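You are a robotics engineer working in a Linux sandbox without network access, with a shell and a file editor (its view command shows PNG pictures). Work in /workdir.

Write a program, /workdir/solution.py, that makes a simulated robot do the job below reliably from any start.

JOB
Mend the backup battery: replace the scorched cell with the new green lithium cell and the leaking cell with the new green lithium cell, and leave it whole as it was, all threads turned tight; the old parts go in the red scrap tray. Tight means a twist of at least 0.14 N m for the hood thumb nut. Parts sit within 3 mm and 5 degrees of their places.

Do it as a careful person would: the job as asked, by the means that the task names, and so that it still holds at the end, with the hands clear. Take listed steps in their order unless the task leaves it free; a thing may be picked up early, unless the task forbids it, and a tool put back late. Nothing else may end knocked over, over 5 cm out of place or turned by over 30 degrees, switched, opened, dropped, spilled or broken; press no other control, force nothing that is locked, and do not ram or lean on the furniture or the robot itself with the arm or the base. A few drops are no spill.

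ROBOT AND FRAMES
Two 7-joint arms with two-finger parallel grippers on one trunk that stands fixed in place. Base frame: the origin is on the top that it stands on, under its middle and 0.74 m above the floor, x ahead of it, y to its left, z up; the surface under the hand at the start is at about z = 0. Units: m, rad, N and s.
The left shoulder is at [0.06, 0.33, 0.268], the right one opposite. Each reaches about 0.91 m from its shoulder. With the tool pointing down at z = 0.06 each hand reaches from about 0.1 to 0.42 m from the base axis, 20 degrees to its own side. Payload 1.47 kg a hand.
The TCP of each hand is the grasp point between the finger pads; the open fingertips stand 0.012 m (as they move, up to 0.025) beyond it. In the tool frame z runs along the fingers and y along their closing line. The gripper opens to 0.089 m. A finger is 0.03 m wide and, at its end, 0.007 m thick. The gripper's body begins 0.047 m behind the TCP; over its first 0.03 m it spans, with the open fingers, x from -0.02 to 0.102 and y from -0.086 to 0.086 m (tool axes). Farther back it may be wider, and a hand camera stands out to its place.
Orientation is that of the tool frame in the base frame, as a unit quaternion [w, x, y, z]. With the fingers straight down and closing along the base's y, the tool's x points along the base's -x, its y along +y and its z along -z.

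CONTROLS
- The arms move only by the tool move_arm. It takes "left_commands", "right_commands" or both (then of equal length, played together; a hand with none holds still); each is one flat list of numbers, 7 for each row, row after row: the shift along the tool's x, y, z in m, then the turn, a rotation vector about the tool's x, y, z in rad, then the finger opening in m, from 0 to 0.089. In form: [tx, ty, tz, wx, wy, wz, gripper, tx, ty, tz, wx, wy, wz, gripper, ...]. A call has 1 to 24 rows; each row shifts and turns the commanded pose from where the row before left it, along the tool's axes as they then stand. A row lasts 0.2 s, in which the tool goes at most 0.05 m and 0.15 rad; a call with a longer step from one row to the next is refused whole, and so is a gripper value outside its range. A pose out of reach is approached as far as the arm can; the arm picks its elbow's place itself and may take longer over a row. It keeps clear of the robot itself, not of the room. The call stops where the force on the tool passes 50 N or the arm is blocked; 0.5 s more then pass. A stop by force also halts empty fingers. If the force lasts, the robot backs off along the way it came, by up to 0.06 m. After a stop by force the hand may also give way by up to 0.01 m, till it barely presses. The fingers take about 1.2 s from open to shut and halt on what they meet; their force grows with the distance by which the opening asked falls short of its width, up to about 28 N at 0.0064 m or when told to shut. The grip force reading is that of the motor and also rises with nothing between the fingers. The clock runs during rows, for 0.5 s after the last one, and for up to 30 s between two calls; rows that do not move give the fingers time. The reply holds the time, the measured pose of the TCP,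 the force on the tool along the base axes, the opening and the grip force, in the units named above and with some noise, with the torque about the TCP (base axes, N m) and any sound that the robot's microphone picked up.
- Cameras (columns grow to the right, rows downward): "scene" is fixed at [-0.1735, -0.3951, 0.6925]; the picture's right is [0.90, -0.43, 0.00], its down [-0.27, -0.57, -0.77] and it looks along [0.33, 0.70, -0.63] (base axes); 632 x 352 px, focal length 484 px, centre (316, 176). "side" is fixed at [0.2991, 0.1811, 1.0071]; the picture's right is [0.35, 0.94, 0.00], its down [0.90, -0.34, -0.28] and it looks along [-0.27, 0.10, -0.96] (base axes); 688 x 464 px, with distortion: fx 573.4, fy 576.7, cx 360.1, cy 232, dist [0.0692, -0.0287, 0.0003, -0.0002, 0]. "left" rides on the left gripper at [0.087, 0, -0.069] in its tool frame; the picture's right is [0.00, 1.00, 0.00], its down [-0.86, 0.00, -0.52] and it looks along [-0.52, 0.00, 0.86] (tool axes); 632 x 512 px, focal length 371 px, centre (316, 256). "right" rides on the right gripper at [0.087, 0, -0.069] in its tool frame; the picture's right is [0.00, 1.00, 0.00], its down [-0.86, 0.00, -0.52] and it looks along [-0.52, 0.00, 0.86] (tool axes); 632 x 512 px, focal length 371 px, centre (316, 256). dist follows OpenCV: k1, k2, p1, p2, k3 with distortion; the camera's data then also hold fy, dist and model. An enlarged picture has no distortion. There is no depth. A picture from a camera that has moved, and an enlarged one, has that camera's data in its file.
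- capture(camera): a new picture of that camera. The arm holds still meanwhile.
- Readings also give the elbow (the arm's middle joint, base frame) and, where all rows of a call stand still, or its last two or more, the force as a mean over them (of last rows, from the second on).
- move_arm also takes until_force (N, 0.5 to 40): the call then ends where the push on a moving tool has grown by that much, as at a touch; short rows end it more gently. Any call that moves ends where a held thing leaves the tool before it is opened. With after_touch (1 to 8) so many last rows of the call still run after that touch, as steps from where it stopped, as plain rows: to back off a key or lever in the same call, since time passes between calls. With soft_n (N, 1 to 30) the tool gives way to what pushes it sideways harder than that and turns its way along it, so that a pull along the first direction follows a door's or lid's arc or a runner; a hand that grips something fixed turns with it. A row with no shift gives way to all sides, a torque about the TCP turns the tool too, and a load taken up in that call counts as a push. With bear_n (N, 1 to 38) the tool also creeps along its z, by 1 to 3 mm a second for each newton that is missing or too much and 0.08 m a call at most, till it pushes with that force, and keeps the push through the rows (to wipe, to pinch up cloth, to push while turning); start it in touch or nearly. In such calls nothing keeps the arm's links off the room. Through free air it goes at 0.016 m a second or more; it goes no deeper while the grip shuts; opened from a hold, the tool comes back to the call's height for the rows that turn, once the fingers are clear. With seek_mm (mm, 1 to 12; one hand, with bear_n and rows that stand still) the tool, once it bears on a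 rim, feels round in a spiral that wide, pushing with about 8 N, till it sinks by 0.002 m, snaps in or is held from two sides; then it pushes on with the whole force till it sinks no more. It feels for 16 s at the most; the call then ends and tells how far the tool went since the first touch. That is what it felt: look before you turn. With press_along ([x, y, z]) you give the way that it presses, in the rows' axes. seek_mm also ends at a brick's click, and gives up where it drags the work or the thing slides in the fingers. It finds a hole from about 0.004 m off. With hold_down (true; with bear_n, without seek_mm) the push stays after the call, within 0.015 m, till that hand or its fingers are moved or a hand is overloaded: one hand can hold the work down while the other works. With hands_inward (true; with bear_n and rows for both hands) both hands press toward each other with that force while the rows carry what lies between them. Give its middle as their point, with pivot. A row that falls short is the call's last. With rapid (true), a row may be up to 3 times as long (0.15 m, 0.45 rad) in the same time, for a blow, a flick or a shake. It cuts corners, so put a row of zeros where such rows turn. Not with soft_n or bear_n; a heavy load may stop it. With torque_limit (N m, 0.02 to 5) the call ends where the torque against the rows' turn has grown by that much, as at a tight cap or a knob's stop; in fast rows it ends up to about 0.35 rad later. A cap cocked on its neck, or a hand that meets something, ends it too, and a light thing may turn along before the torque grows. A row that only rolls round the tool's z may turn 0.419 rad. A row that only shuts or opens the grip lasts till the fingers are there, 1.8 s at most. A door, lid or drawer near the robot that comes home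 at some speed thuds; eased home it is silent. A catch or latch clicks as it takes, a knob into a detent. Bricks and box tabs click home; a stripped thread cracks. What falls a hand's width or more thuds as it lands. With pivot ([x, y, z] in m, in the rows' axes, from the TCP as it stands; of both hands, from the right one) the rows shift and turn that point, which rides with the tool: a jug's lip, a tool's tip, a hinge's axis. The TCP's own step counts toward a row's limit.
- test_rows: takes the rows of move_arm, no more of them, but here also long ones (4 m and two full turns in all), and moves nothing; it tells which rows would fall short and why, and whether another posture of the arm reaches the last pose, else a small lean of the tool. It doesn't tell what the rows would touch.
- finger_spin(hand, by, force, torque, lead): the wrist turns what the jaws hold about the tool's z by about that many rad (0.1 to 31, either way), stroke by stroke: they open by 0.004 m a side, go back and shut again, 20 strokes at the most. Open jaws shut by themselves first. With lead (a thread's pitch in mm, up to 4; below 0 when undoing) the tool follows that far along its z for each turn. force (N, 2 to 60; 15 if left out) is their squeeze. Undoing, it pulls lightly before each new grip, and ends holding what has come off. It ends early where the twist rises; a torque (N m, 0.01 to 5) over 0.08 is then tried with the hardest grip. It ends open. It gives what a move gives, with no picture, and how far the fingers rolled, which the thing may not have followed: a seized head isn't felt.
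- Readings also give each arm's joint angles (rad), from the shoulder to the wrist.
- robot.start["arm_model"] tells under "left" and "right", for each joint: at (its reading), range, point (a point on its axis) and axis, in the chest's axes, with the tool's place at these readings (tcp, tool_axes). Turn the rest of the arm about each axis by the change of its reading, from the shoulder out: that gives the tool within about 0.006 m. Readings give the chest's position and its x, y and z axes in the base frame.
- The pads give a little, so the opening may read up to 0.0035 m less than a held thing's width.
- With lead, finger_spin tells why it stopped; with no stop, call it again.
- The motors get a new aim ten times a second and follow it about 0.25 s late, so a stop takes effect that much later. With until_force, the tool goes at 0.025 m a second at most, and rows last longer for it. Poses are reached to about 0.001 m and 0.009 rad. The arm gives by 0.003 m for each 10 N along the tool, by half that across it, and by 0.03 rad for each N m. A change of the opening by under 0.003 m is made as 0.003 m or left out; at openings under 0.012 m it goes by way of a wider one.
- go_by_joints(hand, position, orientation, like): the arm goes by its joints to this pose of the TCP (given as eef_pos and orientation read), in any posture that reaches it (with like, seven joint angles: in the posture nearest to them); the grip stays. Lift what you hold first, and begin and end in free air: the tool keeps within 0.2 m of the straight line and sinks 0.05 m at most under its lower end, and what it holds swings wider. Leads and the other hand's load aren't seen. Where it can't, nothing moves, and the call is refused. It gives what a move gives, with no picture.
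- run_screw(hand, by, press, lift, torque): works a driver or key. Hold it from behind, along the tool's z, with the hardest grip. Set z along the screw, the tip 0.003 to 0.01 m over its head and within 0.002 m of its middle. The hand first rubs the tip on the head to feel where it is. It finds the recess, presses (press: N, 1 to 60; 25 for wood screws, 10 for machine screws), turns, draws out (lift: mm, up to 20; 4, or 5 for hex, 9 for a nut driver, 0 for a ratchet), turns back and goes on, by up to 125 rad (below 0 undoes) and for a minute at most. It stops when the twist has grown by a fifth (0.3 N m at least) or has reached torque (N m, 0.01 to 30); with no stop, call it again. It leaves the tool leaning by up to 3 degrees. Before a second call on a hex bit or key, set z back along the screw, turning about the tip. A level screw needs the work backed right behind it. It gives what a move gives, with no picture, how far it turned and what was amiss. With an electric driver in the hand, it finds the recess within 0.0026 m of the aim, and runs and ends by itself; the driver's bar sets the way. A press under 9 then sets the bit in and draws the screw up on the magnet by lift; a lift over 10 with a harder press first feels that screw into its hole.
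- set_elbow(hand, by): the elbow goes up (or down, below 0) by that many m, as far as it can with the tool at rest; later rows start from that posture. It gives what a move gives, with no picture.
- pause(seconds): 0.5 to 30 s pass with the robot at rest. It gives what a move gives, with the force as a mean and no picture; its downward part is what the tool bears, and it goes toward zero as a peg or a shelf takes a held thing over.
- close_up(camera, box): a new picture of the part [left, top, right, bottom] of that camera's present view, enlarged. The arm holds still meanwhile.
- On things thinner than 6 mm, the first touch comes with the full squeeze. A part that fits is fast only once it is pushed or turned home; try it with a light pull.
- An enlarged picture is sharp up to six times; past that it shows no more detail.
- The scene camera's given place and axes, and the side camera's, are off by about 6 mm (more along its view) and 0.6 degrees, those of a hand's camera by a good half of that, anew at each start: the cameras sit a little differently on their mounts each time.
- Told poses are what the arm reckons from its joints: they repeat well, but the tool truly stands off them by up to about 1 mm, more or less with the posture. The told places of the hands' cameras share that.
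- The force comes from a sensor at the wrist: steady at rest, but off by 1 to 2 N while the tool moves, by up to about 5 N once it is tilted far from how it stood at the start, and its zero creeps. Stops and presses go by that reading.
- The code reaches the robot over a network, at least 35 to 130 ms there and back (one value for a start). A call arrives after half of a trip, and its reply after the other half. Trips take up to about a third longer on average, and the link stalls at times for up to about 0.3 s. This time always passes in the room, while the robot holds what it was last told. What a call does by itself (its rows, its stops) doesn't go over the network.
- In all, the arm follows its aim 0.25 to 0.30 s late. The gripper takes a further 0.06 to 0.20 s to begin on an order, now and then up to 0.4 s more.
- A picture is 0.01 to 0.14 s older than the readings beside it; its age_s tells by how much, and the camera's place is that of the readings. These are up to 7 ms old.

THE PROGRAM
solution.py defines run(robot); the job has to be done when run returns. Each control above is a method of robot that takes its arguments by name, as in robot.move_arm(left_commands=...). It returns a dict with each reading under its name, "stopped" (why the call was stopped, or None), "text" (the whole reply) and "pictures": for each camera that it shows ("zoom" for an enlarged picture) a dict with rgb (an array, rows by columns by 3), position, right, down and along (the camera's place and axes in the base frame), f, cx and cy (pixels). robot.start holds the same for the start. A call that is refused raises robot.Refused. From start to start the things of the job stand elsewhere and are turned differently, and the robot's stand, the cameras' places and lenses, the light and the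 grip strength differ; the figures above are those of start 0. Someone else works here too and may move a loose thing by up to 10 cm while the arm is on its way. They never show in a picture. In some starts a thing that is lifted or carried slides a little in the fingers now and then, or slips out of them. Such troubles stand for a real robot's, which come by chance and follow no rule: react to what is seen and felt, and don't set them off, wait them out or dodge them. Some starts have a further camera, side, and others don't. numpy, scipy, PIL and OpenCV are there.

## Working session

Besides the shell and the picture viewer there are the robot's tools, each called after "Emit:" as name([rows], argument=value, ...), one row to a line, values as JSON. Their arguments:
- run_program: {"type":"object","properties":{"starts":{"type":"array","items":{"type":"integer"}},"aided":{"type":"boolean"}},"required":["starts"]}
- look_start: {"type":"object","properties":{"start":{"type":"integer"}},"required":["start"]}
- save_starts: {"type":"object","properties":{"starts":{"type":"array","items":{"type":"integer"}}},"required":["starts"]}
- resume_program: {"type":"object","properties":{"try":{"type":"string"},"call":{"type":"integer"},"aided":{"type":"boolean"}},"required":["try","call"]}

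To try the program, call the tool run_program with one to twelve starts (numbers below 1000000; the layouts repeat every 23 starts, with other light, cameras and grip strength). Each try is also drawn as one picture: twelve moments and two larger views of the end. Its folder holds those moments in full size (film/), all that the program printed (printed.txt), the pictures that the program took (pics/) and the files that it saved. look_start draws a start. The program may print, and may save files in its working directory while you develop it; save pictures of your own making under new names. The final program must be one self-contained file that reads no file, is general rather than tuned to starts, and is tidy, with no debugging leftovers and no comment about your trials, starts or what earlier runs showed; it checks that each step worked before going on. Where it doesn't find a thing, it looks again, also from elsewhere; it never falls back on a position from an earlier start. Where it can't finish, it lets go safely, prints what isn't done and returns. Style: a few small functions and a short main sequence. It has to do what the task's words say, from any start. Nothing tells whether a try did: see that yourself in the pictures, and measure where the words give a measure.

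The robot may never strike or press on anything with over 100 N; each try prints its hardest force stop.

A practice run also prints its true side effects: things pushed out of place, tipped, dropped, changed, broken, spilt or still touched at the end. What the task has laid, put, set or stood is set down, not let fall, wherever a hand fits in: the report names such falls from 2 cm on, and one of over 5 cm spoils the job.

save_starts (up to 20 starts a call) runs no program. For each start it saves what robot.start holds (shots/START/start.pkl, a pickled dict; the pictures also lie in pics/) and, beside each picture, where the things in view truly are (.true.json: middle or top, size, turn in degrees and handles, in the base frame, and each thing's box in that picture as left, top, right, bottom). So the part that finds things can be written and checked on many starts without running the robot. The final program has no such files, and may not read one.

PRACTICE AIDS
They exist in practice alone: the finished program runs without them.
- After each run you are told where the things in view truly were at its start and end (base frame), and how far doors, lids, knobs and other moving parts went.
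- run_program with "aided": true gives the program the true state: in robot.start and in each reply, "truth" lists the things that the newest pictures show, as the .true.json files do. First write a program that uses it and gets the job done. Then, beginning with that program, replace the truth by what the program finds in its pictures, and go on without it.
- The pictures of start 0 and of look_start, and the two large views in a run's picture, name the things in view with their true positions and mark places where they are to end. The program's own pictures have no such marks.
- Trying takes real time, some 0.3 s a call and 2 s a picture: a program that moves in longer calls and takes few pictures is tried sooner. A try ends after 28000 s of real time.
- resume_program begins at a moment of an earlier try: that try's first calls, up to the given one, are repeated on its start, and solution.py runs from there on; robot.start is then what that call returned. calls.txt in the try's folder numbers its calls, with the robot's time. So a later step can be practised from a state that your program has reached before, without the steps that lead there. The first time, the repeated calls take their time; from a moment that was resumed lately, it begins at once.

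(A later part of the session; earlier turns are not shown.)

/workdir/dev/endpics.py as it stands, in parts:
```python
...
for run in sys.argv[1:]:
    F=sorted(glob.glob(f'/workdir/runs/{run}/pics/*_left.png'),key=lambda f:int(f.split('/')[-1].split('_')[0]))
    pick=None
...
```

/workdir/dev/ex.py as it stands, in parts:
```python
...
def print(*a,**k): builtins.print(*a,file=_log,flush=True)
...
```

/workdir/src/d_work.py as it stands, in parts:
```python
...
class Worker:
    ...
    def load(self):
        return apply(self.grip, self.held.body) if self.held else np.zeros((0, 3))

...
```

View /tmp/m.png

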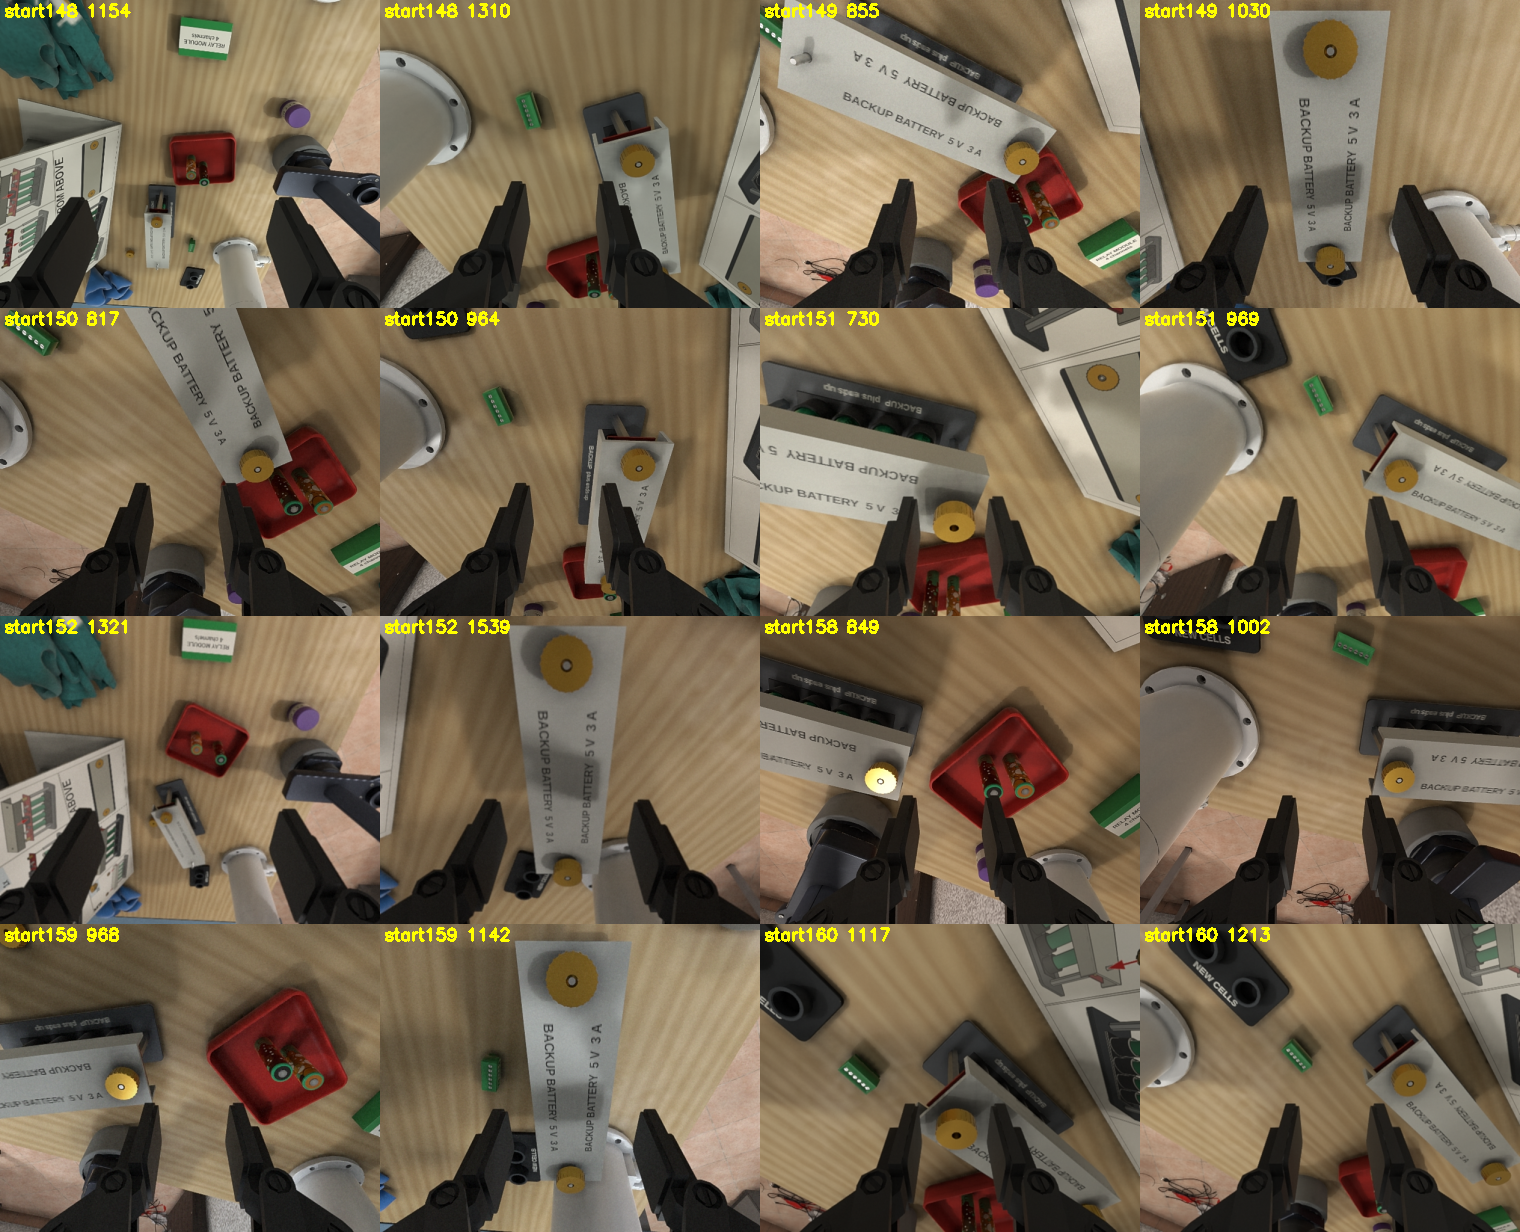

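```bash
cd /workdir && cat > dev/strip.py <<'E'
"""usage: strip.py RUN lo hi [step]: the hand pictures in that range of numbers."""
import sys,glob,cv2,numpy as np
run,lo,hi=sys.argv[1],int(sys.argv[2]),int(sys.argv[3]); step=int(sys.argv[4]) if len(sys.argv)>4 else 1
F=sorted((int(f.split('/')[-1].split('_')[0]),f) for f in glob.glob(f'/workdir/runs/{run}/pics/*_left.png'))
out=[]
for n,f in [x for x in F if lo<=x[0]<=hi][::step][:20]:
    im=cv2.resize(cv2.imread(f),(300,243),interpolation=cv2.INTER_AREA); cv2.putText(im,str(n),(4,16),0,0.55,(0,255,255),2); out.append(im)
while len(out)%5: out.append(out[0]*0)
cv2.imwrite(sys.argv[5] if len(sys.argv)>5 else '/tmp/m.png',np.vstack([np.hstack(out[i:i+5]) for i in range(0,len(out),5)]))
E
python3 dev/strip.py 055_start160 770 880 1 /tmp/a.png; python3 dev/strip.py 055_start159 690 800 1 /tmp/b.png; python3 -c "
import cv2,numpy as np
a,b=cv2.imread('/tmp/a.png'),cv2.imread('/tmp/b.png'); cv2.imwrite('/tmp/m.png',np.vstack([a[:486],b[:729]]))"
```

```text
(no output)
```

View /tmp/m.png

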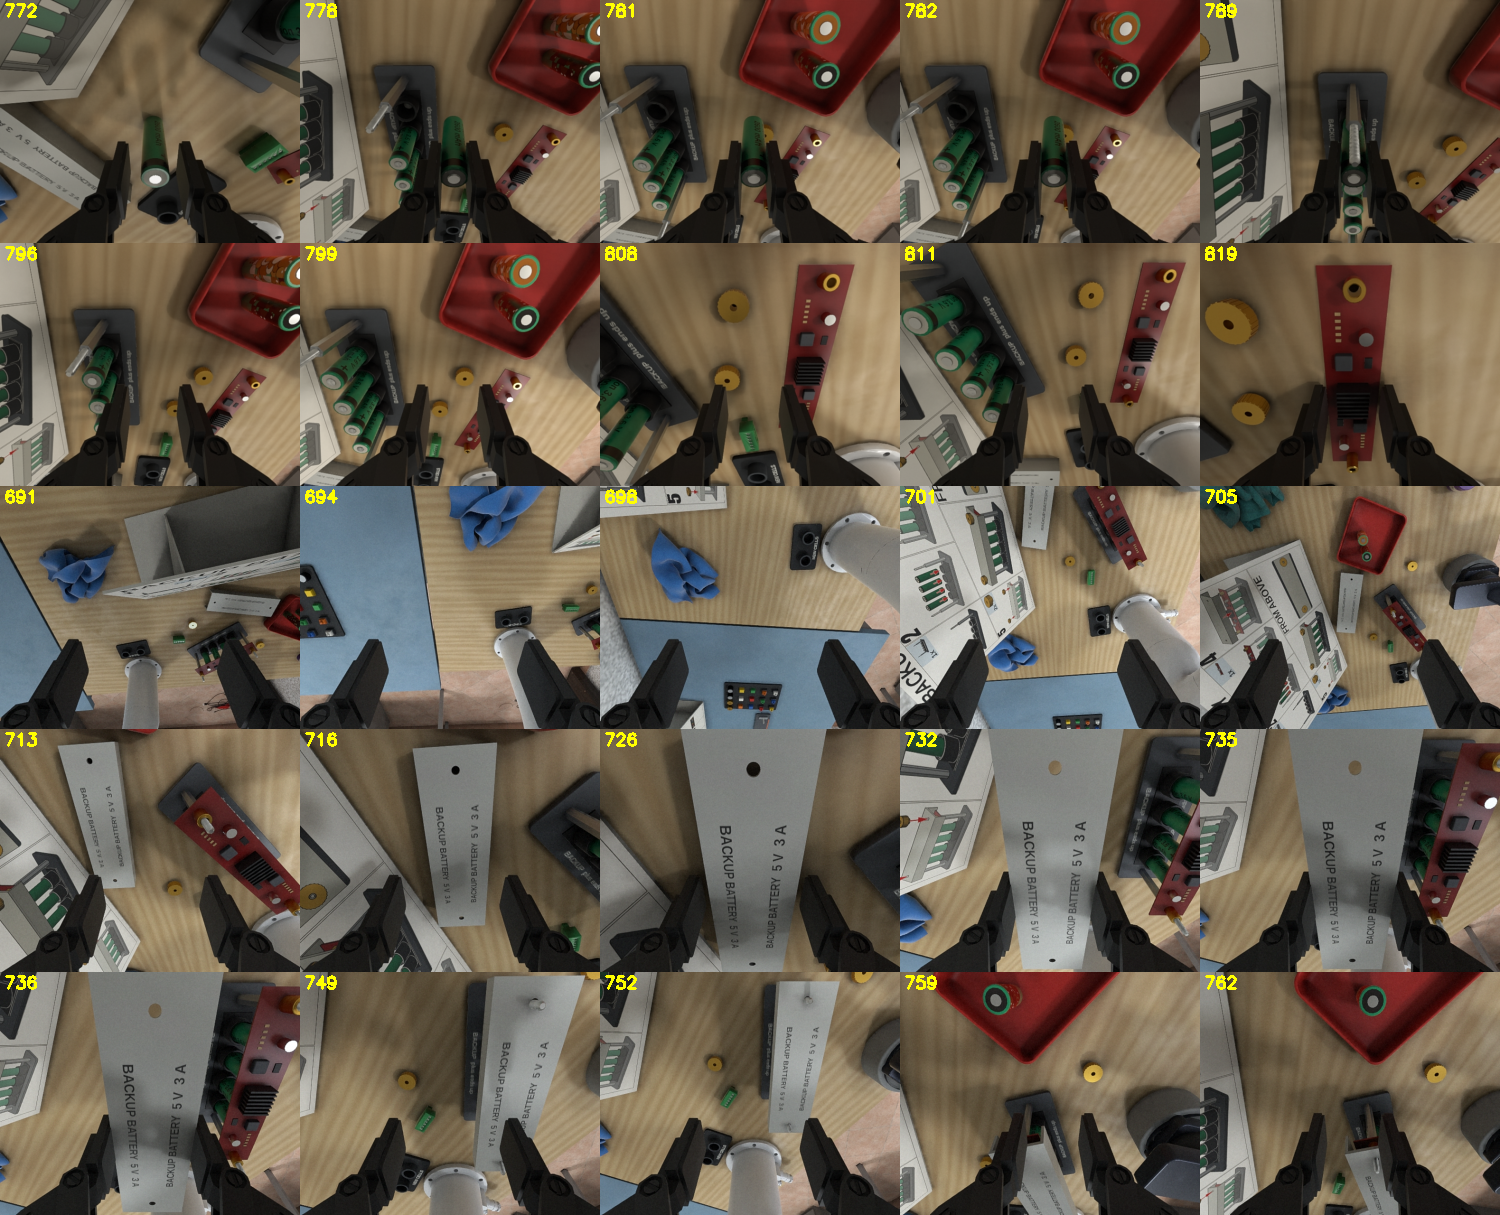

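```bash
cd /workdir && python3 dev/strip.py 055_start159 615 682 1 /tmp/a.png; python3 -c "
import cv2,numpy as np
a=cv2.imread('/tmp/a.png'); cv2.imwrite('/tmp/m.png',a[:729])"; for f in $(ls runs/055_start159/pics/6[2-7]*_left.json); do python3 -c "
import json,sys; d=json.load(open('$f')); print('$f'[-13:-10],[round(x,3) for x in d['position']],end='; ')"; done
```

```text
622 [0.076, 0.048, 0.1]; 629 [0.275, 0.059, 0.215]; 632 [0.308, 0.079, 0.214]; 633 [0.308, 0.079, 0.214]; 644 [0.282, 0.064, 0.215]; 647 [0.239, 0.038, 0.214]; 655 [0.215, -0.009, 0.194]; 660 [0.254, -0.018, 0.149]; 675 [0.216, 0.606, 0.414]; 678 [0.295, 0.377, 0.411]; 
```

View /tmp/m.png

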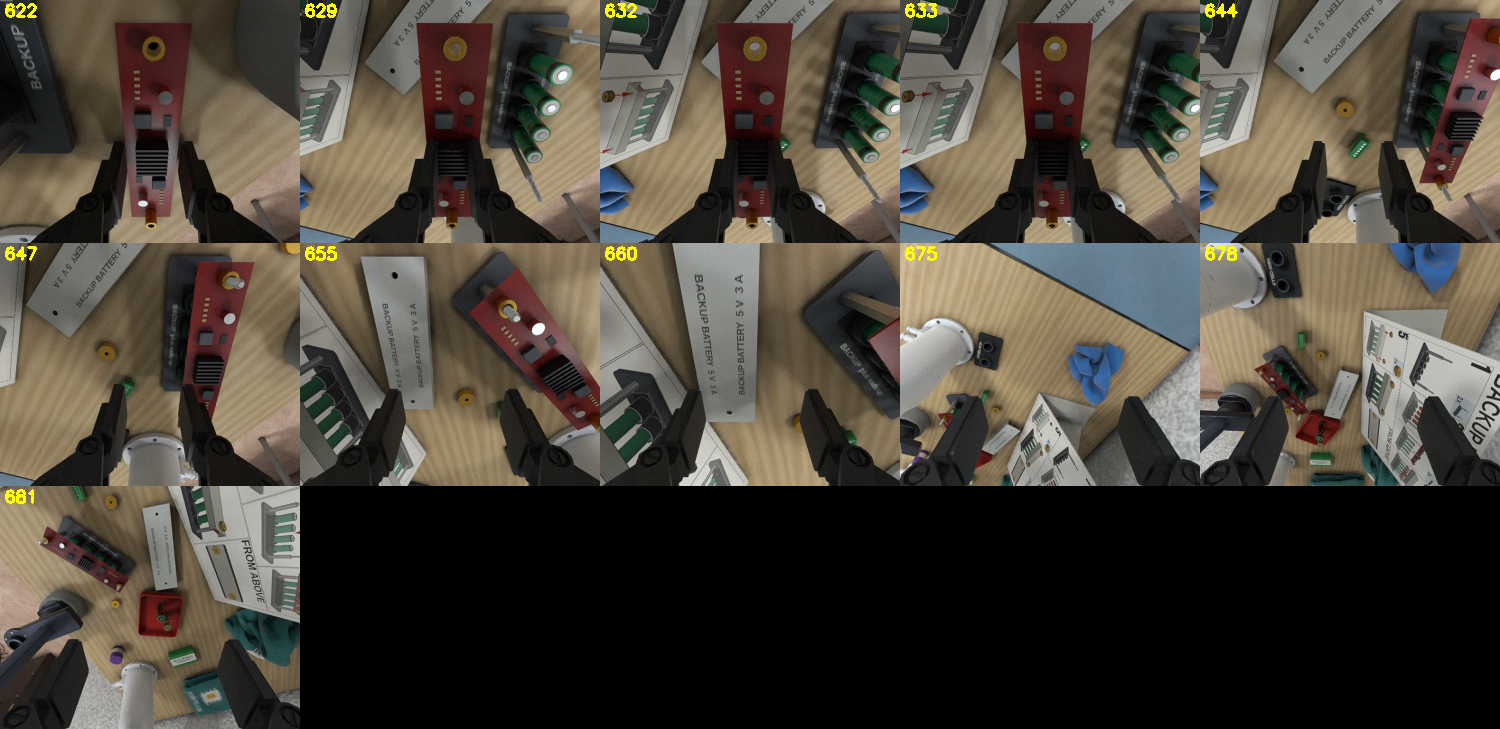

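Emit:
run_program(starts=[153,154,155,156,157,161,162,163], aided=false)

```text
start 153: the program ran to its end; ended at 1350 s after 1091 calls; force stops 0; side effects: none; picture: runs/056_start153/film.png
truly, at the start (base frame, m): backup battery base middle [0.281, 0.09, 0.054], turned -72.0 degrees; green lithium cell middle [0.267, 0.133, 0.043], turned -72.0 degrees; green lithium cell middle [0.15, 0.251, 0.009], turned -79.0 degrees; green lithium cell middle [0.286, 0.076, 0.043], turned -72.0 degrees; green lithium cell middle [0.25, 0.392, 0.009], turned 165.0 degrees; grey battery hood middle [0.281, 0.09, 0.082], turned -72.0 degrees; hood thumb nut middle [0.258, 0.161, 0.1], turned -72.0 degrees; hood thumb nut middle [0.304, 0.02, 0.1], turned -72.0 degrees; scorched cell middle [0.276, 0.105, 0.043], turned -72.0 degrees; leaking cell middle [0.295, 0.047, 0.043], turned -72.0 degrees; red scrap tray top [0.236, -0.091, 0.004], turned 87.0 degrees; battery leaflet middle [0.478, 0.089, 0.133], turned -95.0 degrees; blue cloth middle [0.43, 0.425, 0.022], its own corners [[0.35, 0.465, 0.009], [0.375, 0.435, 0.001], [0.477, 0.326, 0.001], [0.423, 0.507, 0.006]], 21% lying open; new cell holder middle [0.216, 0.309, 0.01], turned -96.0 degrees; red scrap tray middle [0.236, -0.091, 0.014], turned -93.0 degrees; teal t-shirt middle [0.479, -0.283, 0.035], its own corners (two of the hem, then the upper outer ends) [[0.56, -0.287, 0.002], [0.484, -0.306, 0.001], [0.463, -0.184, 0.001], [0.54, -0.356, 0.003]], the middle of its top edge [0.387, -0.23, 0.002], 17% lying open
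truly, at the end (base frame, m): backup battery base middle [0.28, 0.092, 0.054], turned -73.0 degrees; green lithium cell middle [0.267, 0.135, 0.043], turned -73.0 degrees; green lithium cell middle [0.294, 0.05, 0.043], turned 168.0 degrees; green lithium cell middle [0.285, 0.078, 0.043], turned -73.0 degrees; green lithium cell middle [0.276, 0.107, 0.043], turned 21.0 degrees; red contact board middle [0.281, 0.093, 0.083], turned -73.0 degrees; grey battery hood middle [0.28, 0.093, 0.082], turned -73.0 degrees; hood thumb nut middle [0.259, 0.163, 0.1], turned 76.0 degrees; hood thumb nut middle [0.302, 0.022, 0.1], turned -163.0 degrees; scorched cell middle [0.237, -0.071, 0.037], turned -90.0 degrees; leaking cell middle [0.259, -0.092, 0.037], turned -60.0 degrees; red scrap tray top [0.236, -0.091, 0.004], turned 87.0 degrees; six pole terminal middle [0.188, 0.202, 0.011], turned -92.0 degrees; folded teal t-shirt middle [0.293, -0.511, 0.031], turned -89.0 degrees; new cell holder middle [0.216, 0.309, 0.01], turned -96.0 degrees; folded teal t-shirt middle [0.302, -0.506, 0.01], turned -91.0 degrees
The battery is mended.

start 154: the program ran to its end; ended at 1389 s after 1106 calls; force stops 0; side effects: none; picture: runs/056_start154/film.png
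truly, at the start (base frame, m): backup battery base middle [0.301, 0.161, 0.054], turned -86.0 degrees; green lithium cell middle [0.298, 0.206, 0.043], turned -86.0 degrees; green lithium cell middle [0.171, 0.361, 0.039], turned -110.0 degrees; green lithium cell middle [0.302, 0.146, 0.043], turned -86.0 degrees; green lithium cell middle [0.243, 0.435, 0.009], turned 115.0 degrees; red contact board middle [0.301, 0.161, 0.083], turned -86.0 degrees; grey battery hood middle [0.301, 0.161, 0.082], turned -86.0 degrees; hood thumb nut middle [0.296, 0.235, 0.1], turned -86.0 degrees; hood thumb nut middle [0.305, 0.087, 0.1], turned -86.0 degrees; scorched cell middle [0.3, 0.176, 0.043], turned -86.0 degrees; leaking cell middle [0.304, 0.116, 0.043], turned -86.0 degrees; red scrap tray top [0.161, 0.002, 0.004], turned 7.0 degrees; battery leaflet middle [0.521, 0.102, 0.133], turned -89.0 degrees; blue cloth middle [0.431, 0.475, 0.022], its own corners [[0.35, 0.514, 0.009], [0.375, 0.484, 0.001], [0.477, 0.376, 0.001], [0.423, 0.557, 0.006]], 21% lying open; red scrap tray middle [0.161, 0.002, 0.014], turned -173.0 degrees; teal t-shirt middle [0.479, -0.233, 0.035], its own corners (two of the hem, then the upper outer ends) [[0.56, -0.238, 0.002], [0.484, -0.256, 0.001], [0.463, -0.135, 0.001], [0.54, -0.306, 0.003]], the middle of its top edge [0.387, -0.181, 0.002], 17% lying open
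truly, at the end (base frame, m): backup battery base middle [0.302, 0.161, 0.054], turned -87.0 degrees; green lithium cell middle [0.3, 0.206, 0.043], turned -87.0 degrees; green lithium cell middle [0.302, 0.176, 0.043], turned 162.0 degrees; green lithium cell middle [0.303, 0.146, 0.043], turned -87.0 degrees; green lithium cell middle [0.305, 0.116, 0.043], turned -102.0 degrees; red contact board middle [0.302, 0.161, 0.083], turned -87.0 degrees; grey battery hood middle [0.303, 0.161, 0.082], turned -87.0 degrees; hood thumb nut middle [0.298, 0.235, 0.1], turned 42.0 degrees; hood thumb nut middle [0.306, 0.087, 0.1], turned 48.0 degrees; scorched cell middle [0.158, 0.026, 0.037], turned -90.0 degrees; leaking cell middle [0.179, 0.003, 0.037], turned -60.0 degrees; red scrap tray top [0.161, 0.002, 0.004], turned 7.0 degrees; folded teal t-shirt middle [0.293, -0.461, 0.031], turned -89.0 degrees; six pole terminal middle [0.188, 0.252, 0.011], turned -92.0 degrees; folded teal t-shirt middle [0.301, -0.456, 0.01], turned -91.0 degrees; new cell holder middle [0.181, 0.402, 0.01], turned -64.0 degrees
stand up spares: the new cell is not where it should be
The battery is mended.

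start 155: the program ran to its end; ended at 1484 s after 1202 calls; force stops 0; side effects: none; picture: runs/056_start155/film.png
truly, at the start (base frame, m): backup battery base middle [0.288, 0.159, 0.054], turned -91.0 degrees; green lithium cell middle [0.192, 0.228, 0.009], turned 118.0 degrees; green lithium cell middle [0.241, 0.288, 0.009], turned 16.0 degrees; grey battery hood middle [0.288, 0.159, 0.082], turned -91.0 degrees; hood thumb nut middle [0.289, 0.233, 0.1], turned -91.0 degrees; hood thumb nut middle [0.287, 0.085, 0.1], turned -91.0 degrees; red scrap tray top [0.135, -0.041, 0.004], turned -176.0 degrees; battery leaflet middle [0.438, 0.059, 0.133], turned -90.0 degrees; blue cloth middle [0.43, 0.425, 0.022], its own corners [[0.35, 0.465, 0.009], [0.375, 0.435, 0.001], [0.477, 0.326, 0.001], [0.423, 0.507, 0.006]], 21% lying open; new cell holder middle [0.209, 0.365, 0.01], turned -74.0 degrees; six pole terminal middle [0.192, 0.194, 0.011], turned -95.0 degrees; red scrap tray middle [0.135, -0.041, 0.014], turned 4.0 degrees
truly, at the end (base frame, m): backup battery base middle [0.288, 0.16, 0.054], turned -91.0 degrees; green lithium cell middle [0.288, 0.176, 0.043], turned 164.0 degrees; green lithium cell middle [0.287, 0.115, 0.043], turned -162.0 degrees; red contact board middle [0.288, 0.161, 0.083], turned -91.0 degrees; grey battery hood middle [0.287, 0.16, 0.082], turned -91.0 degrees; hood thumb nut middle [0.289, 0.234, 0.1], turned 159.0 degrees; hood thumb nut middle [0.287, 0.086, 0.1], turned 146.0 degrees; scorched cell middle [0.132, -0.017, 0.037], turned -90.0 degrees; leaking cell middle [0.154, -0.038, 0.037], turned -60.0 degrees; red scrap tray top [0.135, -0.041, 0.004], turned -176.0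 degrees; six pole terminal middle [0.192, 0.194, 0.011], turned -95.0 degrees; folded teal t-shirt middle [0.293, -0.511, 0.031], turned -89.0 degrees; new cell holder middle [0.209, 0.365, 0.01], turned -74.0 degrees; folded teal t-shirt middle [0.302, -0.506, 0.01], turned -91.0 degrees; battery leaflet middle [0.438, 0.059, 0.133], turned -90.0 degrees; relay box middle [0.228, -0.298, 0.013], turned -90.0 degrees
take off board: the board has left the fingers
The battery is mended.

start 156: the program ran to its end; ended at 1463 s after 1233 calls; force stops 0; side effects: none; picture: runs/056_start156/film.png
truly, at the start (base frame, m): backup battery base middle [0.111, 0.163, 0.054], turned -114.0 degrees; green lithium cell middle [0.111, 0.462, 0.009], turned 85.0 degrees; green lithium cell middle [0.236, 0.473, 0.033], turned 112.0 degrees; grey battery hood middle [0.111, 0.163, 0.082], turned -114.0 degrees; hood thumb nut middle [0.141, 0.231, 0.1], turned -114.0 degrees; hood thumb nut middle [0.081, 0.095, 0.1], turned -114.0 degrees; red scrap tray top [0.203, -0.029, 0.004], turned 87.0 degrees; battery leaflet middle [0.464, 0.165, 0.133], turned -94.0 degrees; blue cloth middle [0.43, 0.525, 0.022], its own corners [[0.35, 0.565, 0.009], [0.375, 0.535, 0.001], [0.477, 0.426, 0.001], [0.423, 0.607, 0.006]], 21% lying open; teal t-shirt middle [0.479, -0.183, 0.035], its own corners (two of the hem, then the upper outer ends) [[0.56, -0.187, 0.002], [0.484, -0.206, 0.001], [0.463, -0.084, 0.001], [0.54, -0.256, 0.003]], the middle of its top edge [0.387, -0.13, 0.002], 17% lying open; red scrap tray middle [0.203, -0.029, 0.014], turned -93.0 degrees; new cell holder middle [0.183, 0.42, 0.01], turned -95.0 degrees; six pole terminal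 middle [0.188, 0.302, 0.011], turned -92.0 degrees; relay box middle [0.228, -0.198, 0.013], turned -90.0 degrees
truly, at the end (base frame, m): backup battery base middle [0.111, 0.162, 0.054], turned -114.0 degrees; green lithium cell middle [0.093, 0.121, 0.043], turned -69.0 degrees; green lithium cell middle [0.117, 0.175, 0.043], turned -40.0 degrees; grey battery hood middle [0.111, 0.162, 0.082], turned -114.0 degrees; hood thumb nut middle [0.141, 0.23, 0.1], turned 33.0 degrees; hood thumb nut middle [0.081, 0.094, 0.1], turned 35.0 degrees; scorched cell middle [0.203, -0.009, 0.037], turned -90.0 degrees; leaking cell middle [0.2, -0.049, 0.037], turned -90.0 degrees; red scrap tray top [0.203, -0.029, 0.004], turned 87.0 degrees; folded teal t-shirt middle [0.293, -0.411, 0.031], turned -89.0 degrees; folded teal t-shirt middle [0.301, -0.406, 0.01], turned -91.0 degrees; six pole terminal middle [0.188, 0.302, 0.011], turned -92.0 degrees; red scrap tray middle [0.203, -0.029, 0.014], turned -93.0 degrees; purple gel jar middle [0.048, -0.098, 0.023], turned -11.0 degrees; relay box middle [0.228, -0.198, 0.013], turned -90.0 degrees; new cell holder middle [0.183, 0.42, 0.01], turned -95.0 degrees
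stand up spares: the new cell has left the fingers
The battery is mended.

start 157: the program ran to its end; ended at 1522 s after 1438 calls; force stops 0; side effects: none; picture: runs/056_start157/film.png
truly, at the start (base frame, m): backup battery base middle [0.253, 0.174, 0.054], turned -130.0 degrees; green lithium cell middle [0.282, 0.209, 0.043], turned -130.0 degrees; green lithium cell middle [0.154, 0.515, 0.009], turned 9.0 degrees; green lithium cell middle [0.243, 0.163, 0.043], turned -130.0 degrees; green lithium cell middle [0.206, 0.369, 0.033], turned -16.0 degrees; red contact board middle [0.253, 0.174, 0.083], turned -130.0 degrees; grey battery hood middle [0.253, 0.174, 0.082], turned -130.0 degrees; hood thumb nut middle [0.301, 0.231, 0.1], turned -130.0 degrees; hood thumb nut middle [0.205, 0.118, 0.1], turned -130.0 degrees; scorched cell middle [0.262, 0.186, 0.043], turned -130.0 degrees; leaking cell middle [0.224, 0.14, 0.043], turned -130.0 degrees; red scrap tray top [0.166, -0.03, 0.004], turned 102.0 degrees; battery leaflet middle [0.471, 0.156, 0.133], turned -89.0 degrees; blue cloth middle [0.43, 0.525, 0.022], its own corners [[0.35, 0.565, 0.009], [0.375, 0.535, 0.001], [0.477, 0.426, 0.001], [0.423, 0.607, 0.006]], 21% lying open; teal t-shirt middle [0.479, -0.183, 0.035], its own corners (two of the hem, then the upper outer ends) [[0.56, -0.187, 0.002], [0.484, -0.206, 0.001], [0.463, -0.084, 0.001], [0.54, -0.256, 0.003]], the middle of its top edge [0.387, -0.13, 0.002], 17% lying open; red scrap tray middle [0.166, -0.03, 0.014], turned -78.0 degrees
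truly, at the end (base frame, m): backup battery base middle [0.24, 0.177, 0.054], turned -126.0 degrees; green lithium cell middle [0.267, 0.214, 0.043], turned -127.0 degrees; green lithium cell middle [0.213, 0.141, 0.043], turned 146.0 degrees; green lithium cell middle [0.231, 0.165, 0.043], turned -126.0 degrees; green lithium cell middle [0.248, 0.189, 0.043], turned 24.0 degrees; red contact board middle [0.24, 0.177, 0.083], turned -126.0 degrees; grey battery hood middle [0.24, 0.177, 0.082], turned -126.0 degrees; hood thumb nut middle [0.283, 0.237, 0.1], turned 25.0 degrees; hood thumb nut middle [0.196, 0.117, 0.1], turned 5.0 degrees; scorched cell middle [0.165, -0.014, 0.037], turned 90.0 degrees; leaking cell middle [0.171, -0.051, 0.037], turned -90.0 degrees; red scrap tray top [0.166, -0.03, 0.004], turned 102.0 degrees; folded teal t-shirt middle [0.293, -0.411, 0.031], turned -89.0 degrees; folded teal t-shirt middle [0.301, -0.406, 0.01], turned -91.0 degrees; six pole terminal middle [0.188, 0.302, 0.011], turned -92.0 degrees; red scrap tray middle [0.166, -0.03, 0.014], turned -78.0 degrees
mount hood: the battery is not where it should be
The battery is mended.

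start 161: the program ran to its end; ended at 1211 s after 1099 calls; force stops 0; side effects: none; picture: runs/056_start161/film.png
truly, at the start (base frame, m): backup battery base middle [0.161, 0.168, 0.054], turned -100.0 degrees; green lithium cell middle [0.207, 0.379, 0.033], turned 14.0 degrees; green lithium cell middle [0.131, 0.492, 0.033], turned -34.0 degrees; red contact board middle [0.161, 0.168, 0.083], turned -100.0 degrees; grey battery hood middle [0.161, 0.168, 0.082], turned -100.0 degrees; hood thumb nut middle [0.174, 0.241, 0.1], turned -100.0 degrees; hood thumb nut middle [0.148, 0.095, 0.1], turned -100.0 degrees; red scrap tray top [0.232, -0.02, 0.004], turned 86.0 degrees; battery leaflet middle [0.428, 0.209, 0.133], turned -91.0 degrees; blue cloth middle [0.43, 0.525, 0.022], its own corners [[0.35, 0.565, 0.009], [0.375, 0.535, 0.001], [0.477, 0.426, 0.001], [0.423, 0.607, 0.006]], 21% lying open; red scrap tray middle [0.232, -0.02, 0.014], turned -94.0 degrees; teal t-shirt middle [0.479, -0.183, 0.035], its own corners (two of the hem, then the upper outer ends) [[0.56, -0.187, 0.002], [0.484, -0.206, 0.001], [0.463, -0.084, 0.001], [0.54, -0.256, 0.003]], the middle of its top edge [0.387, -0.13, 0.002], 17% lying open; new cell holder middle [0.225, 0.473, 0.01], turned -83.0 degrees; relay box middle [0.228, -0.198, 0.013], turned -90.0 degrees; six pole terminal middle [0.188, 0.302, 0.011], turned -92.0 degrees
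truly, at the end (base frame, m): backup battery base middle [0.161, 0.168, 0.054], turned -100.0 degrees; red contact board middle [0.16, 0.169, 0.083], turned -100.0 degrees; grey battery hood middle [0.16, 0.168, 0.082], turned -101.0 degrees; hood thumb nut middle [0.174, 0.241, 0.1], turned 80.0 degrees; hood thumb nut middle [0.147, 0.096, 0.1], turned 47.0 degrees; scorched cell middle [0.233, 0.0, 0.037], turned -90.0 degrees; leaking cell middle [0.257, -0.021, 0.037], turned -60.0 degrees; red scrap tray top [0.232, -0.02, 0.004], turned 86.0 degrees; folded teal t-shirt middle [0.293, -0.411, 0.031], turned -89.0 degrees; folded teal t-shirt middle [0.301, -0.406, 0.01], turned -91.0 degrees; six pole terminal middle [0.188, 0.302, 0.011], turned -92.0 degrees; battery leaflet middle [0.428, 0.209, 0.133], turned -91.0 degrees; red scrap tray middle [0.232, -0.02, 0.014], turned -94.0 degrees; relay box middle [0.228, -0.198, 0.013], turned -90.0 degrees; purple gel jar middle [0.048, -0.098, 0.023], turned -11.0 degrees; teal t-shirt middle [0.479, -0.183, 0.035], its own corners (two of the hem, then the upper outer ends) [[0.56, -0.187, 0.002], [0.484, -0.206, 0.001], [0.463, -0.084, 0.001], [0.54, -0.256, 0.003]], the middle of its top edge [0.387, -0.13, 0.002], 17% lying open
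The battery is mended.

start 162: the program ran to its end; ended at 1270 s after 1206 calls; force stops 0; side effects: none; picture: runs/056_start162/film.png
truly, at the start (base frame, m): backup battery base middle [0.28, 0.077, 0.054], turned -66.0 degrees; green lithium cell middle [0.235, 0.388, 0.033], turned -23.0 degrees; green lithium cell middle [0.182, 0.297, 0.039], turned -64.0 degrees; grey battery hood middle [0.28, 0.077, 0.082], turned -66.0 degrees; hood thumb nut middle [0.249, 0.145, 0.1], turned -66.0 degrees; hood thumb nut middle [0.31, 0.01, 0.1], turned -66.0 degrees; red scrap tray top [0.264, -0.127, 0.004], turned 97.0 degrees; battery leaflet middle [0.493, 0.104, 0.133], turned -89.0 degrees; blue cloth middle [0.431, 0.425, 0.022], its own corners [[0.35, 0.464, 0.009], [0.375, 0.434, 0.001], [0.477, 0.326, 0.001], [0.423, 0.507, 0.006]], 21% lying open; red scrap tray middle [0.264, -0.127, 0.014], turned -83.0 degrees; teal t-shirt middle [0.479, -0.283, 0.035], its own corners (two of the hem, then the upper outer ends) [[0.56, -0.288, 0.002], [0.484, -0.306, 0.001], [0.463, -0.185, 0.001], [0.54, -0.356, 0.003]], the middle of its top edge [0.387, -0.231, 0.002], 17% lying open; new cell holder middle [0.171, 0.319, 0.01], turned -64.0 degrees; six pole terminal middle [0.188, 0.202, 0.011], turned -92.0 degrees; relay box middle [0.228, -0.298, 0.013], turned -90.0 degrees
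truly, at the end (base frame, m): backup battery base middle [0.281, 0.079, 0.054], turned -67.0 degrees; green lithium cell middle [0.275, 0.093, 0.043], turned -110.0 degrees; green lithium cell middle [0.299, 0.038, 0.043], turned -136.0 degrees; red contact board middle [0.282, 0.078, 0.083], turned -67.0 degrees; grey battery hood middle [0.282, 0.079, 0.082], turned -67.0 degrees; hood thumb nut middle [0.253, 0.147, 0.1], turned 86.0 degrees; hood thumb nut middle [0.31, 0.011, 0.1], turned 111.0 degrees; scorched cell middle [0.262, -0.107, 0.037], turned -90.0 degrees; leaking cell middle [0.288, -0.122, 0.037], turned -41.0 degrees; red scrap tray top [0.264, -0.127, 0.004], turned 97.0 degrees; six pole terminal middle [0.188, 0.202, 0.011], turned -92.0 degrees; folded teal t-shirt middle [0.293, -0.511, 0.031], turned -89.0 degrees; folded teal t-shirt middle [0.301, -0.506, 0.01], turned -91.0 degrees; new cell holder middle [0.171, 0.319, 0.01], turned -64.0 degrees; relay box middle [0.228, -0.298, 0.013], turned -90.0 degrees; battery leaflet middle [0.493, 0.104, 0.133], turned -89.0 degrees
The battery is mended.

start 163: the program ran to its end; ended at 1201 s after 985 calls; force stops 0; side effects: none; picture: runs/056_start163/film.png
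truly, at the start (base frame, m): backup battery base middle [0.13, 0.164, 0.054], turned -124.0 degrees; green lithium cell middle [0.156, 0.201, 0.043], turned -124.0 degrees; green lithium cell middle [0.235, 0.429, 0.033], turned 74.0 degrees; green lithium cell middle [0.122, 0.151, 0.043], turned -124.0 degrees; green lithium cell middle [0.25, 0.497, 0.033], turned 134.0 degrees; red contact board middle [0.13, 0.164, 0.083], turned -124.0 degrees; grey battery hood middle [0.13, 0.164, 0.082], turned -124.0 degrees; hood thumb nut middle [0.172, 0.225, 0.1], turned -124.0 degrees; hood thumb nut middle [0.089, 0.103, 0.1], turned -124.0 degrees; scorched cell middle [0.139, 0.176, 0.043], turned -124.0 degrees; leaking cell middle [0.105, 0.127, 0.043], turned -124.0 degrees; red scrap tray top [0.193, -0.03, 0.004], turned 100.0 degrees; battery leaflet middle [0.43, 0.158, 0.133], turned -98.0 degrees; blue cloth middle [0.431, 0.525, 0.022], its own corners [[0.35, 0.564, 0.009], [0.375, 0.534, 0.001], [0.477, 0.426, 0.001], [0.423, 0.607, 0.006]], 21% lying open; teal t-shirt middle [0.479, -0.183, 0.035], its own corners (two of the hem, then the upper outer ends) [[0.56, -0.188, 0.002], [0.484, -0.206, 0.001], [0.463, -0.085, 0.001], [0.54, -0.256, 0.003]], the middle of its top edge [0.387, -0.131, 0.002], 17% lying open; red scrap tray middle [0.193, -0.03, 0.014], turned -80.0 degrees
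truly, at the end (base frame, m): backup battery base middle [0.13, 0.163, 0.054], turned -124.0 degrees; green lithium cell middle [0.155, 0.2, 0.043], turned -124.0 degrees; green lithium cell middle [0.138, 0.175, 0.043], turned 104.0 degrees; green lithium cell middle [0.121, 0.15, 0.043], turned -124.0 degrees; green lithium cell middle [0.105, 0.125, 0.043], turned -33.0 degrees; red contact board middle [0.13, 0.163, 0.083], turned -124.0 degrees; grey battery hood middle [0.131, 0.163, 0.082], turned -124.0 degrees; hood thumb nut middle [0.171, 0.224, 0.1], turned 28.0 degrees; hood thumb nut middle [0.088, 0.101, 0.1], turned 26.0 degrees; scorched cell middle [0.19, -0.009, 0.037], turned 90.0 degrees; leaking cell middle [0.197, -0.049, 0.037], turned -90.0 degrees; red scrap tray top [0.193, -0.03, 0.004], turned 100.0 degrees; folded teal t-shirt middle [0.293, -0.411, 0.031], turned -89.0 degrees; folded teal t-shirt middle [0.301, -0.406, 0.01], turned -91.0 degrees; six pole terminal middle [0.188, 0.302, 0.011], turned -92.0 degrees; battery leaflet middle [0.43, 0.158, 0.133], turned -98.0 degrees
The battery is mended.
```

```bash
cd /workdir; cat dev/fake.py dev/ik.py; python3 - <<'E'
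import json,glob,numpy as np
for n in range(23):
    o={}
    for f in glob.glob(f'/workdir/shots/{n}/pics/*.true.json')+glob.glob(f'/workdir/shots/{n+299}/pics/*.true.json')+glob.glob(f'/workdir/shots/{n+322}/pics/*.true.json'):
        d=json.load(open(f)); d=d if isinstance(d,list) else d.get('things',d)
        for t in d:
            c=t.get('centre') or t.get('top')
            if c: o.setdefault(t['name'],{})[tuple(np.round(c,2))]=(c,t.get('turn_deg',t.get('yaw_deg',t.get('turn'))))
    if n==0: print(t)
    g=lambda k,ok=lambda c:True:' '.join('(%.0f,%.0f,%.0f|%s)'%(*np.array(c)*1000,a and round(a)) for c,a in [v for v in o.get(k,{}).values() if ok(v[0])][:2 if 'cell' in k and 'hold' not in k else 1])
    print(n,'B',g('backup battery base'),'T',g('red scrap tray'),'H',g('new cell holder'),'L',g('battery leaflet'),'C',g('green lithium cell',lambda c:c[2]<0.041),'t',g('six pole terminal'))
E
```

```text
from ik import *
class FakeArm:
    def __init__(s): s.q=np.array([-0.56,-0.8,0,2.3,0,1.6,-0.56]); s.aim=fk(s.q)[0]; s.opening=0.034; s.tests=0
    def fingers(s,o): s.opening=o
    def unfold(s): print('     unfold'); s.q=np.array([-0.56,-0.8,0,2.3,0,1.6,-0.56]); s.aim=fk(s.q)[0]
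    def read(s,n): return s.opening
    def reaches(s,poses): s.tests+=1; return track(s.q,poses)[1]
    def go(s,poses): s.q,ok=track(s.q,poses); s.aim=poses[-1]; return ok
def fake(b):
    w=Worker.__new__(Worker); w.arm=FakeArm(); w.bench=b; w.held=w.grip=None; w.beyond_reach=[]; w.margin=0.004; return w
def desc(T): return 'p(%.3f %.3f %.3f) r%.2f tilt %.0f w%.2f'%(*T[:3,3],radius(T[:3,3]),np.degrees(np.arcsin(-T[2,0])),radius(wrist(T)))
def raise_cell(w,c):
    for k in range(3):
        if c.pose[2,2]>0.9 and w.choose(c,lambda t:t[2,2]<-0.999) is not None: return True
        tool=w.choose(c)
        if tool is None: print('     no grasp'); return False
        w.arm.go(w.path(tool,c)); print('     grasp',desc(tool),w.arm.q.round(1)); w.held=c; w.grip=inv(tool)@c.pose; w.arm.go([shift(z=0.012)@tool])
        w.check_grip=lambda:0; w.approach=lambda g:0
        def put(goal):
            t=goal@inv(w.grip); w.arm.go(w.path(t)); print('     put  ',desc(t),'up' if goal[2,2]>0.9 else 'lying',w.arm.q.round(1)); c.pose=goal; w.held=None; w.arm.go([shift(z=0.04)@t])
        w.put=put; t0=time.process_time()
        try: w.park()
        except Trouble as e: print('    ',e); w.held=None; return False
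        finally: print('      %.1fs'%(time.process_time()-t0),w.arm.tests)
import time
from vis import *
M=pickle.load(open(glob.glob('/workdir/shots/*/start.pkl')[0],'rb'))['arm_model']['left']
AT=np.array(M['at']); RG=np.array(M['range']); PT=np.array(M['point'])+(0,0,0.2682); AX=np.array(M['axis'])/norm(M['axis'],axis=1)[:,None]
T0=shift(*(np.array(M['tcp'])+(0,0,0.2682))); T0[:3,:3]=np.array(M['tool_axes']).T
def fk(q):
    T=np.eye(4); R=Rotation.from_rotvec(AX*(q-AT)[:,None]).as_matrix(); Jm=[]
    for i in range(7):
        Jm.append((T[:3,:3]@AX[i],apply(T,PT[i]))); A=np.eye(4); A[:3,:3]=R[i]; A[:3,3]=PT[i]-R[i]@PT[i]; T=T@A
    T=T@T0
    return T,np.array([np.r_[np.cross(a,T[:3,3]-p),a] for a,p in Jm]).T
def step(q,goal,lock=False,it=12):
    for _ in range(it):
        T,Jm=fk(q); e=np.r_[goal[:3,3]-T[:3,3],Rotation.from_matrix(goal[:3,:3]@T[:3,:3].T).as_rotvec()]
        if norm(e)<3e-4: return q,True
        if lock: Jm[:,2]=0
        for k in range(3):
            d=Jm.T@np.linalg.solve(Jm@Jm.T+1e-5*np.eye(6),e); hit=((q+d<RG[:,0])&(q-RG[:,0]<1e-3))|((q+d>RG[:,1])&(RG[:,1]-q<1e-3))
            if not hit.any(): break
            Jm[:,hit]=0
        q=(q+d/max(1,abs(d).max()/0.3)).clip(*RG.T)
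    return q,norm(e)<3e-3
def track(q,poses,lock=False):
    here=fk(q)[0]
    for p in poses:
        w=to_step(inv(here)@p); n=int(max(norm(w[:3])/0.04,norm(w[3:])/0.15))+1
        for k in range(1,n+1):
            q,ok=step(q,here@from_step(w*k/n),lock)
            if not ok: return q,False
        here=p
    return q,True
{'name': 'relay box', 'centre': [0.228, -0.198, 0.013], 'size': [0.052, 0.078, 0.026], 'yaw': -90.0, 'tilt': 0, 'foot_top_z': [0.0, 0.026]}
0 B (161,168,54|None) T (232,-20,4|None) H (225,473,10|None) L (428,209,133|None) C (207,379,33|None) (131,492,33|None) t (188,302,11|None)
1 B (280,77,54|None) T (265,-127,4|None) H  L (493,105,133|None) C (235,388,33|None) (182,297,39|None) t 
2 B (130,164,54|None) T (193,-30,4|None) H (166,405,10|None) L (430,158,133|None) C (235,429,33|None) (250,497,33|None) t (188,302,11|None)
3 B (317,258,54|None) T (247,13,4|None) H  L (480,210,133|None) C (186,469,39|None) (234,374,33|None) t 
4 B (302,164,54|None) T (217,-63,4|None) H (172,295,10|None) L (504,90,133|None) C (179,318,39|None) (235,285,33|None) t (188,202,11|None)
5 B (145,67,54|None) T (160,-132,4|None) H (198,361,10|None) L (415,77,133|None) C (271,304,9|None) (221,272,33|None) t (188,202,11|None)
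6 B (259,248,54|None) T (250,61,4|None) H (169,439,10|None) L (482,200,133|None) C (119,514,9|None) (227,385,33|None) t 
7 B (313,306,54|None) T (247,32,4|None) H (198,420,10|None) L (500,192,133|None) C (259,429,9|None) (139,492,33|None) t 
8 B (286,420,54|None) T (188,7,4|None) H (181,419,10|None) L (474,155,133|None) C (153,492,33|None) (181,372,39|None) t 
9 B (83,149,54|None) T (268,-38,4|None) H (167,400,10|None) L (500,107,133|None) C (235,350,33|None) (189,410,39|None) t (188,252,11|None)
10 B (278,198,54|None) T (197,24,4|None) H (166,469,10|None) L (491,161,133|None) C (233,413,33|None) (184,368,33|None) t 
11 B (191,165,54|None) T (196,-11,4|None) H (210,395,10|None) L (472,161,133|None) C (182,496,33|None) (206,443,39|None) t (188,302,11|None)
12 B (271,179,54|None) T (224,-2,14|None) H (175,425,10|None) L (510,180,133|None) C (158,460,39|None) (237,467,33|None) t 
13 B (272,181,54|None) T (189,-31,4|None) H (156,394,10|None) L (491,188,133|None) C (224,420,33|None) (145,495,33|None) t (188,302,11|None)
14 B (222,178,54|None) T (210,-31,4|None) H (177,408,10|None) L (467,191,133|None) C (153,416,39|None) (238,422,33|None) t 
15 B (281,90,54|None) T (236,-91,4|None) H (216,309,10|None) L (478,89,133|None) C (150,251,9|None) (250,392,9|None) t (188,202,11|None)
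16 B (301,161,54|None) T (161,2,4|None) H (181,402,10|None) L (521,102,133|None) C (171,361,39|None) (243,435,9|None) t (188,252,11|None)
17 B (288,159,54|None) T (135,-41,4|None) H (209,365,10|None) L (438,59,133|None) C (192,228,9|None) (241,288,9|None) t (192,194,11|None)
18 B (111,163,54|None) T (203,-29,4|None) H (183,420,10|None) L (464,165,133|None) C (111,462,9|None) (236,473,33|None) t 
19 B (253,174,54|None) T (166,-30,4|None) H (188,432,10|None) L (471,156,133|None) C (154,515,9|None) (206,369,33|None) t (188,302,11|None)
20 B (143,78,54|None) T (173,-113,4|None) H (174,337,10|None) L (449,75,133|None) C (237,385,33|None) (161,286,39|None) t (188,202,11|None)
21 B (111,162,54|None) T (221,-120,4|None) H (158,345,10|None) L (448,78,133|None) C (226,397,33|None) (227,279,33|None) t (188,202,11|None)
22 B (278,83,54|None) T (135,-54,4|None) H (198,304,10|None) L (448,48,133|None) C (130,259,9|None) (261,347,9|None) t (188,202,11|None)
```

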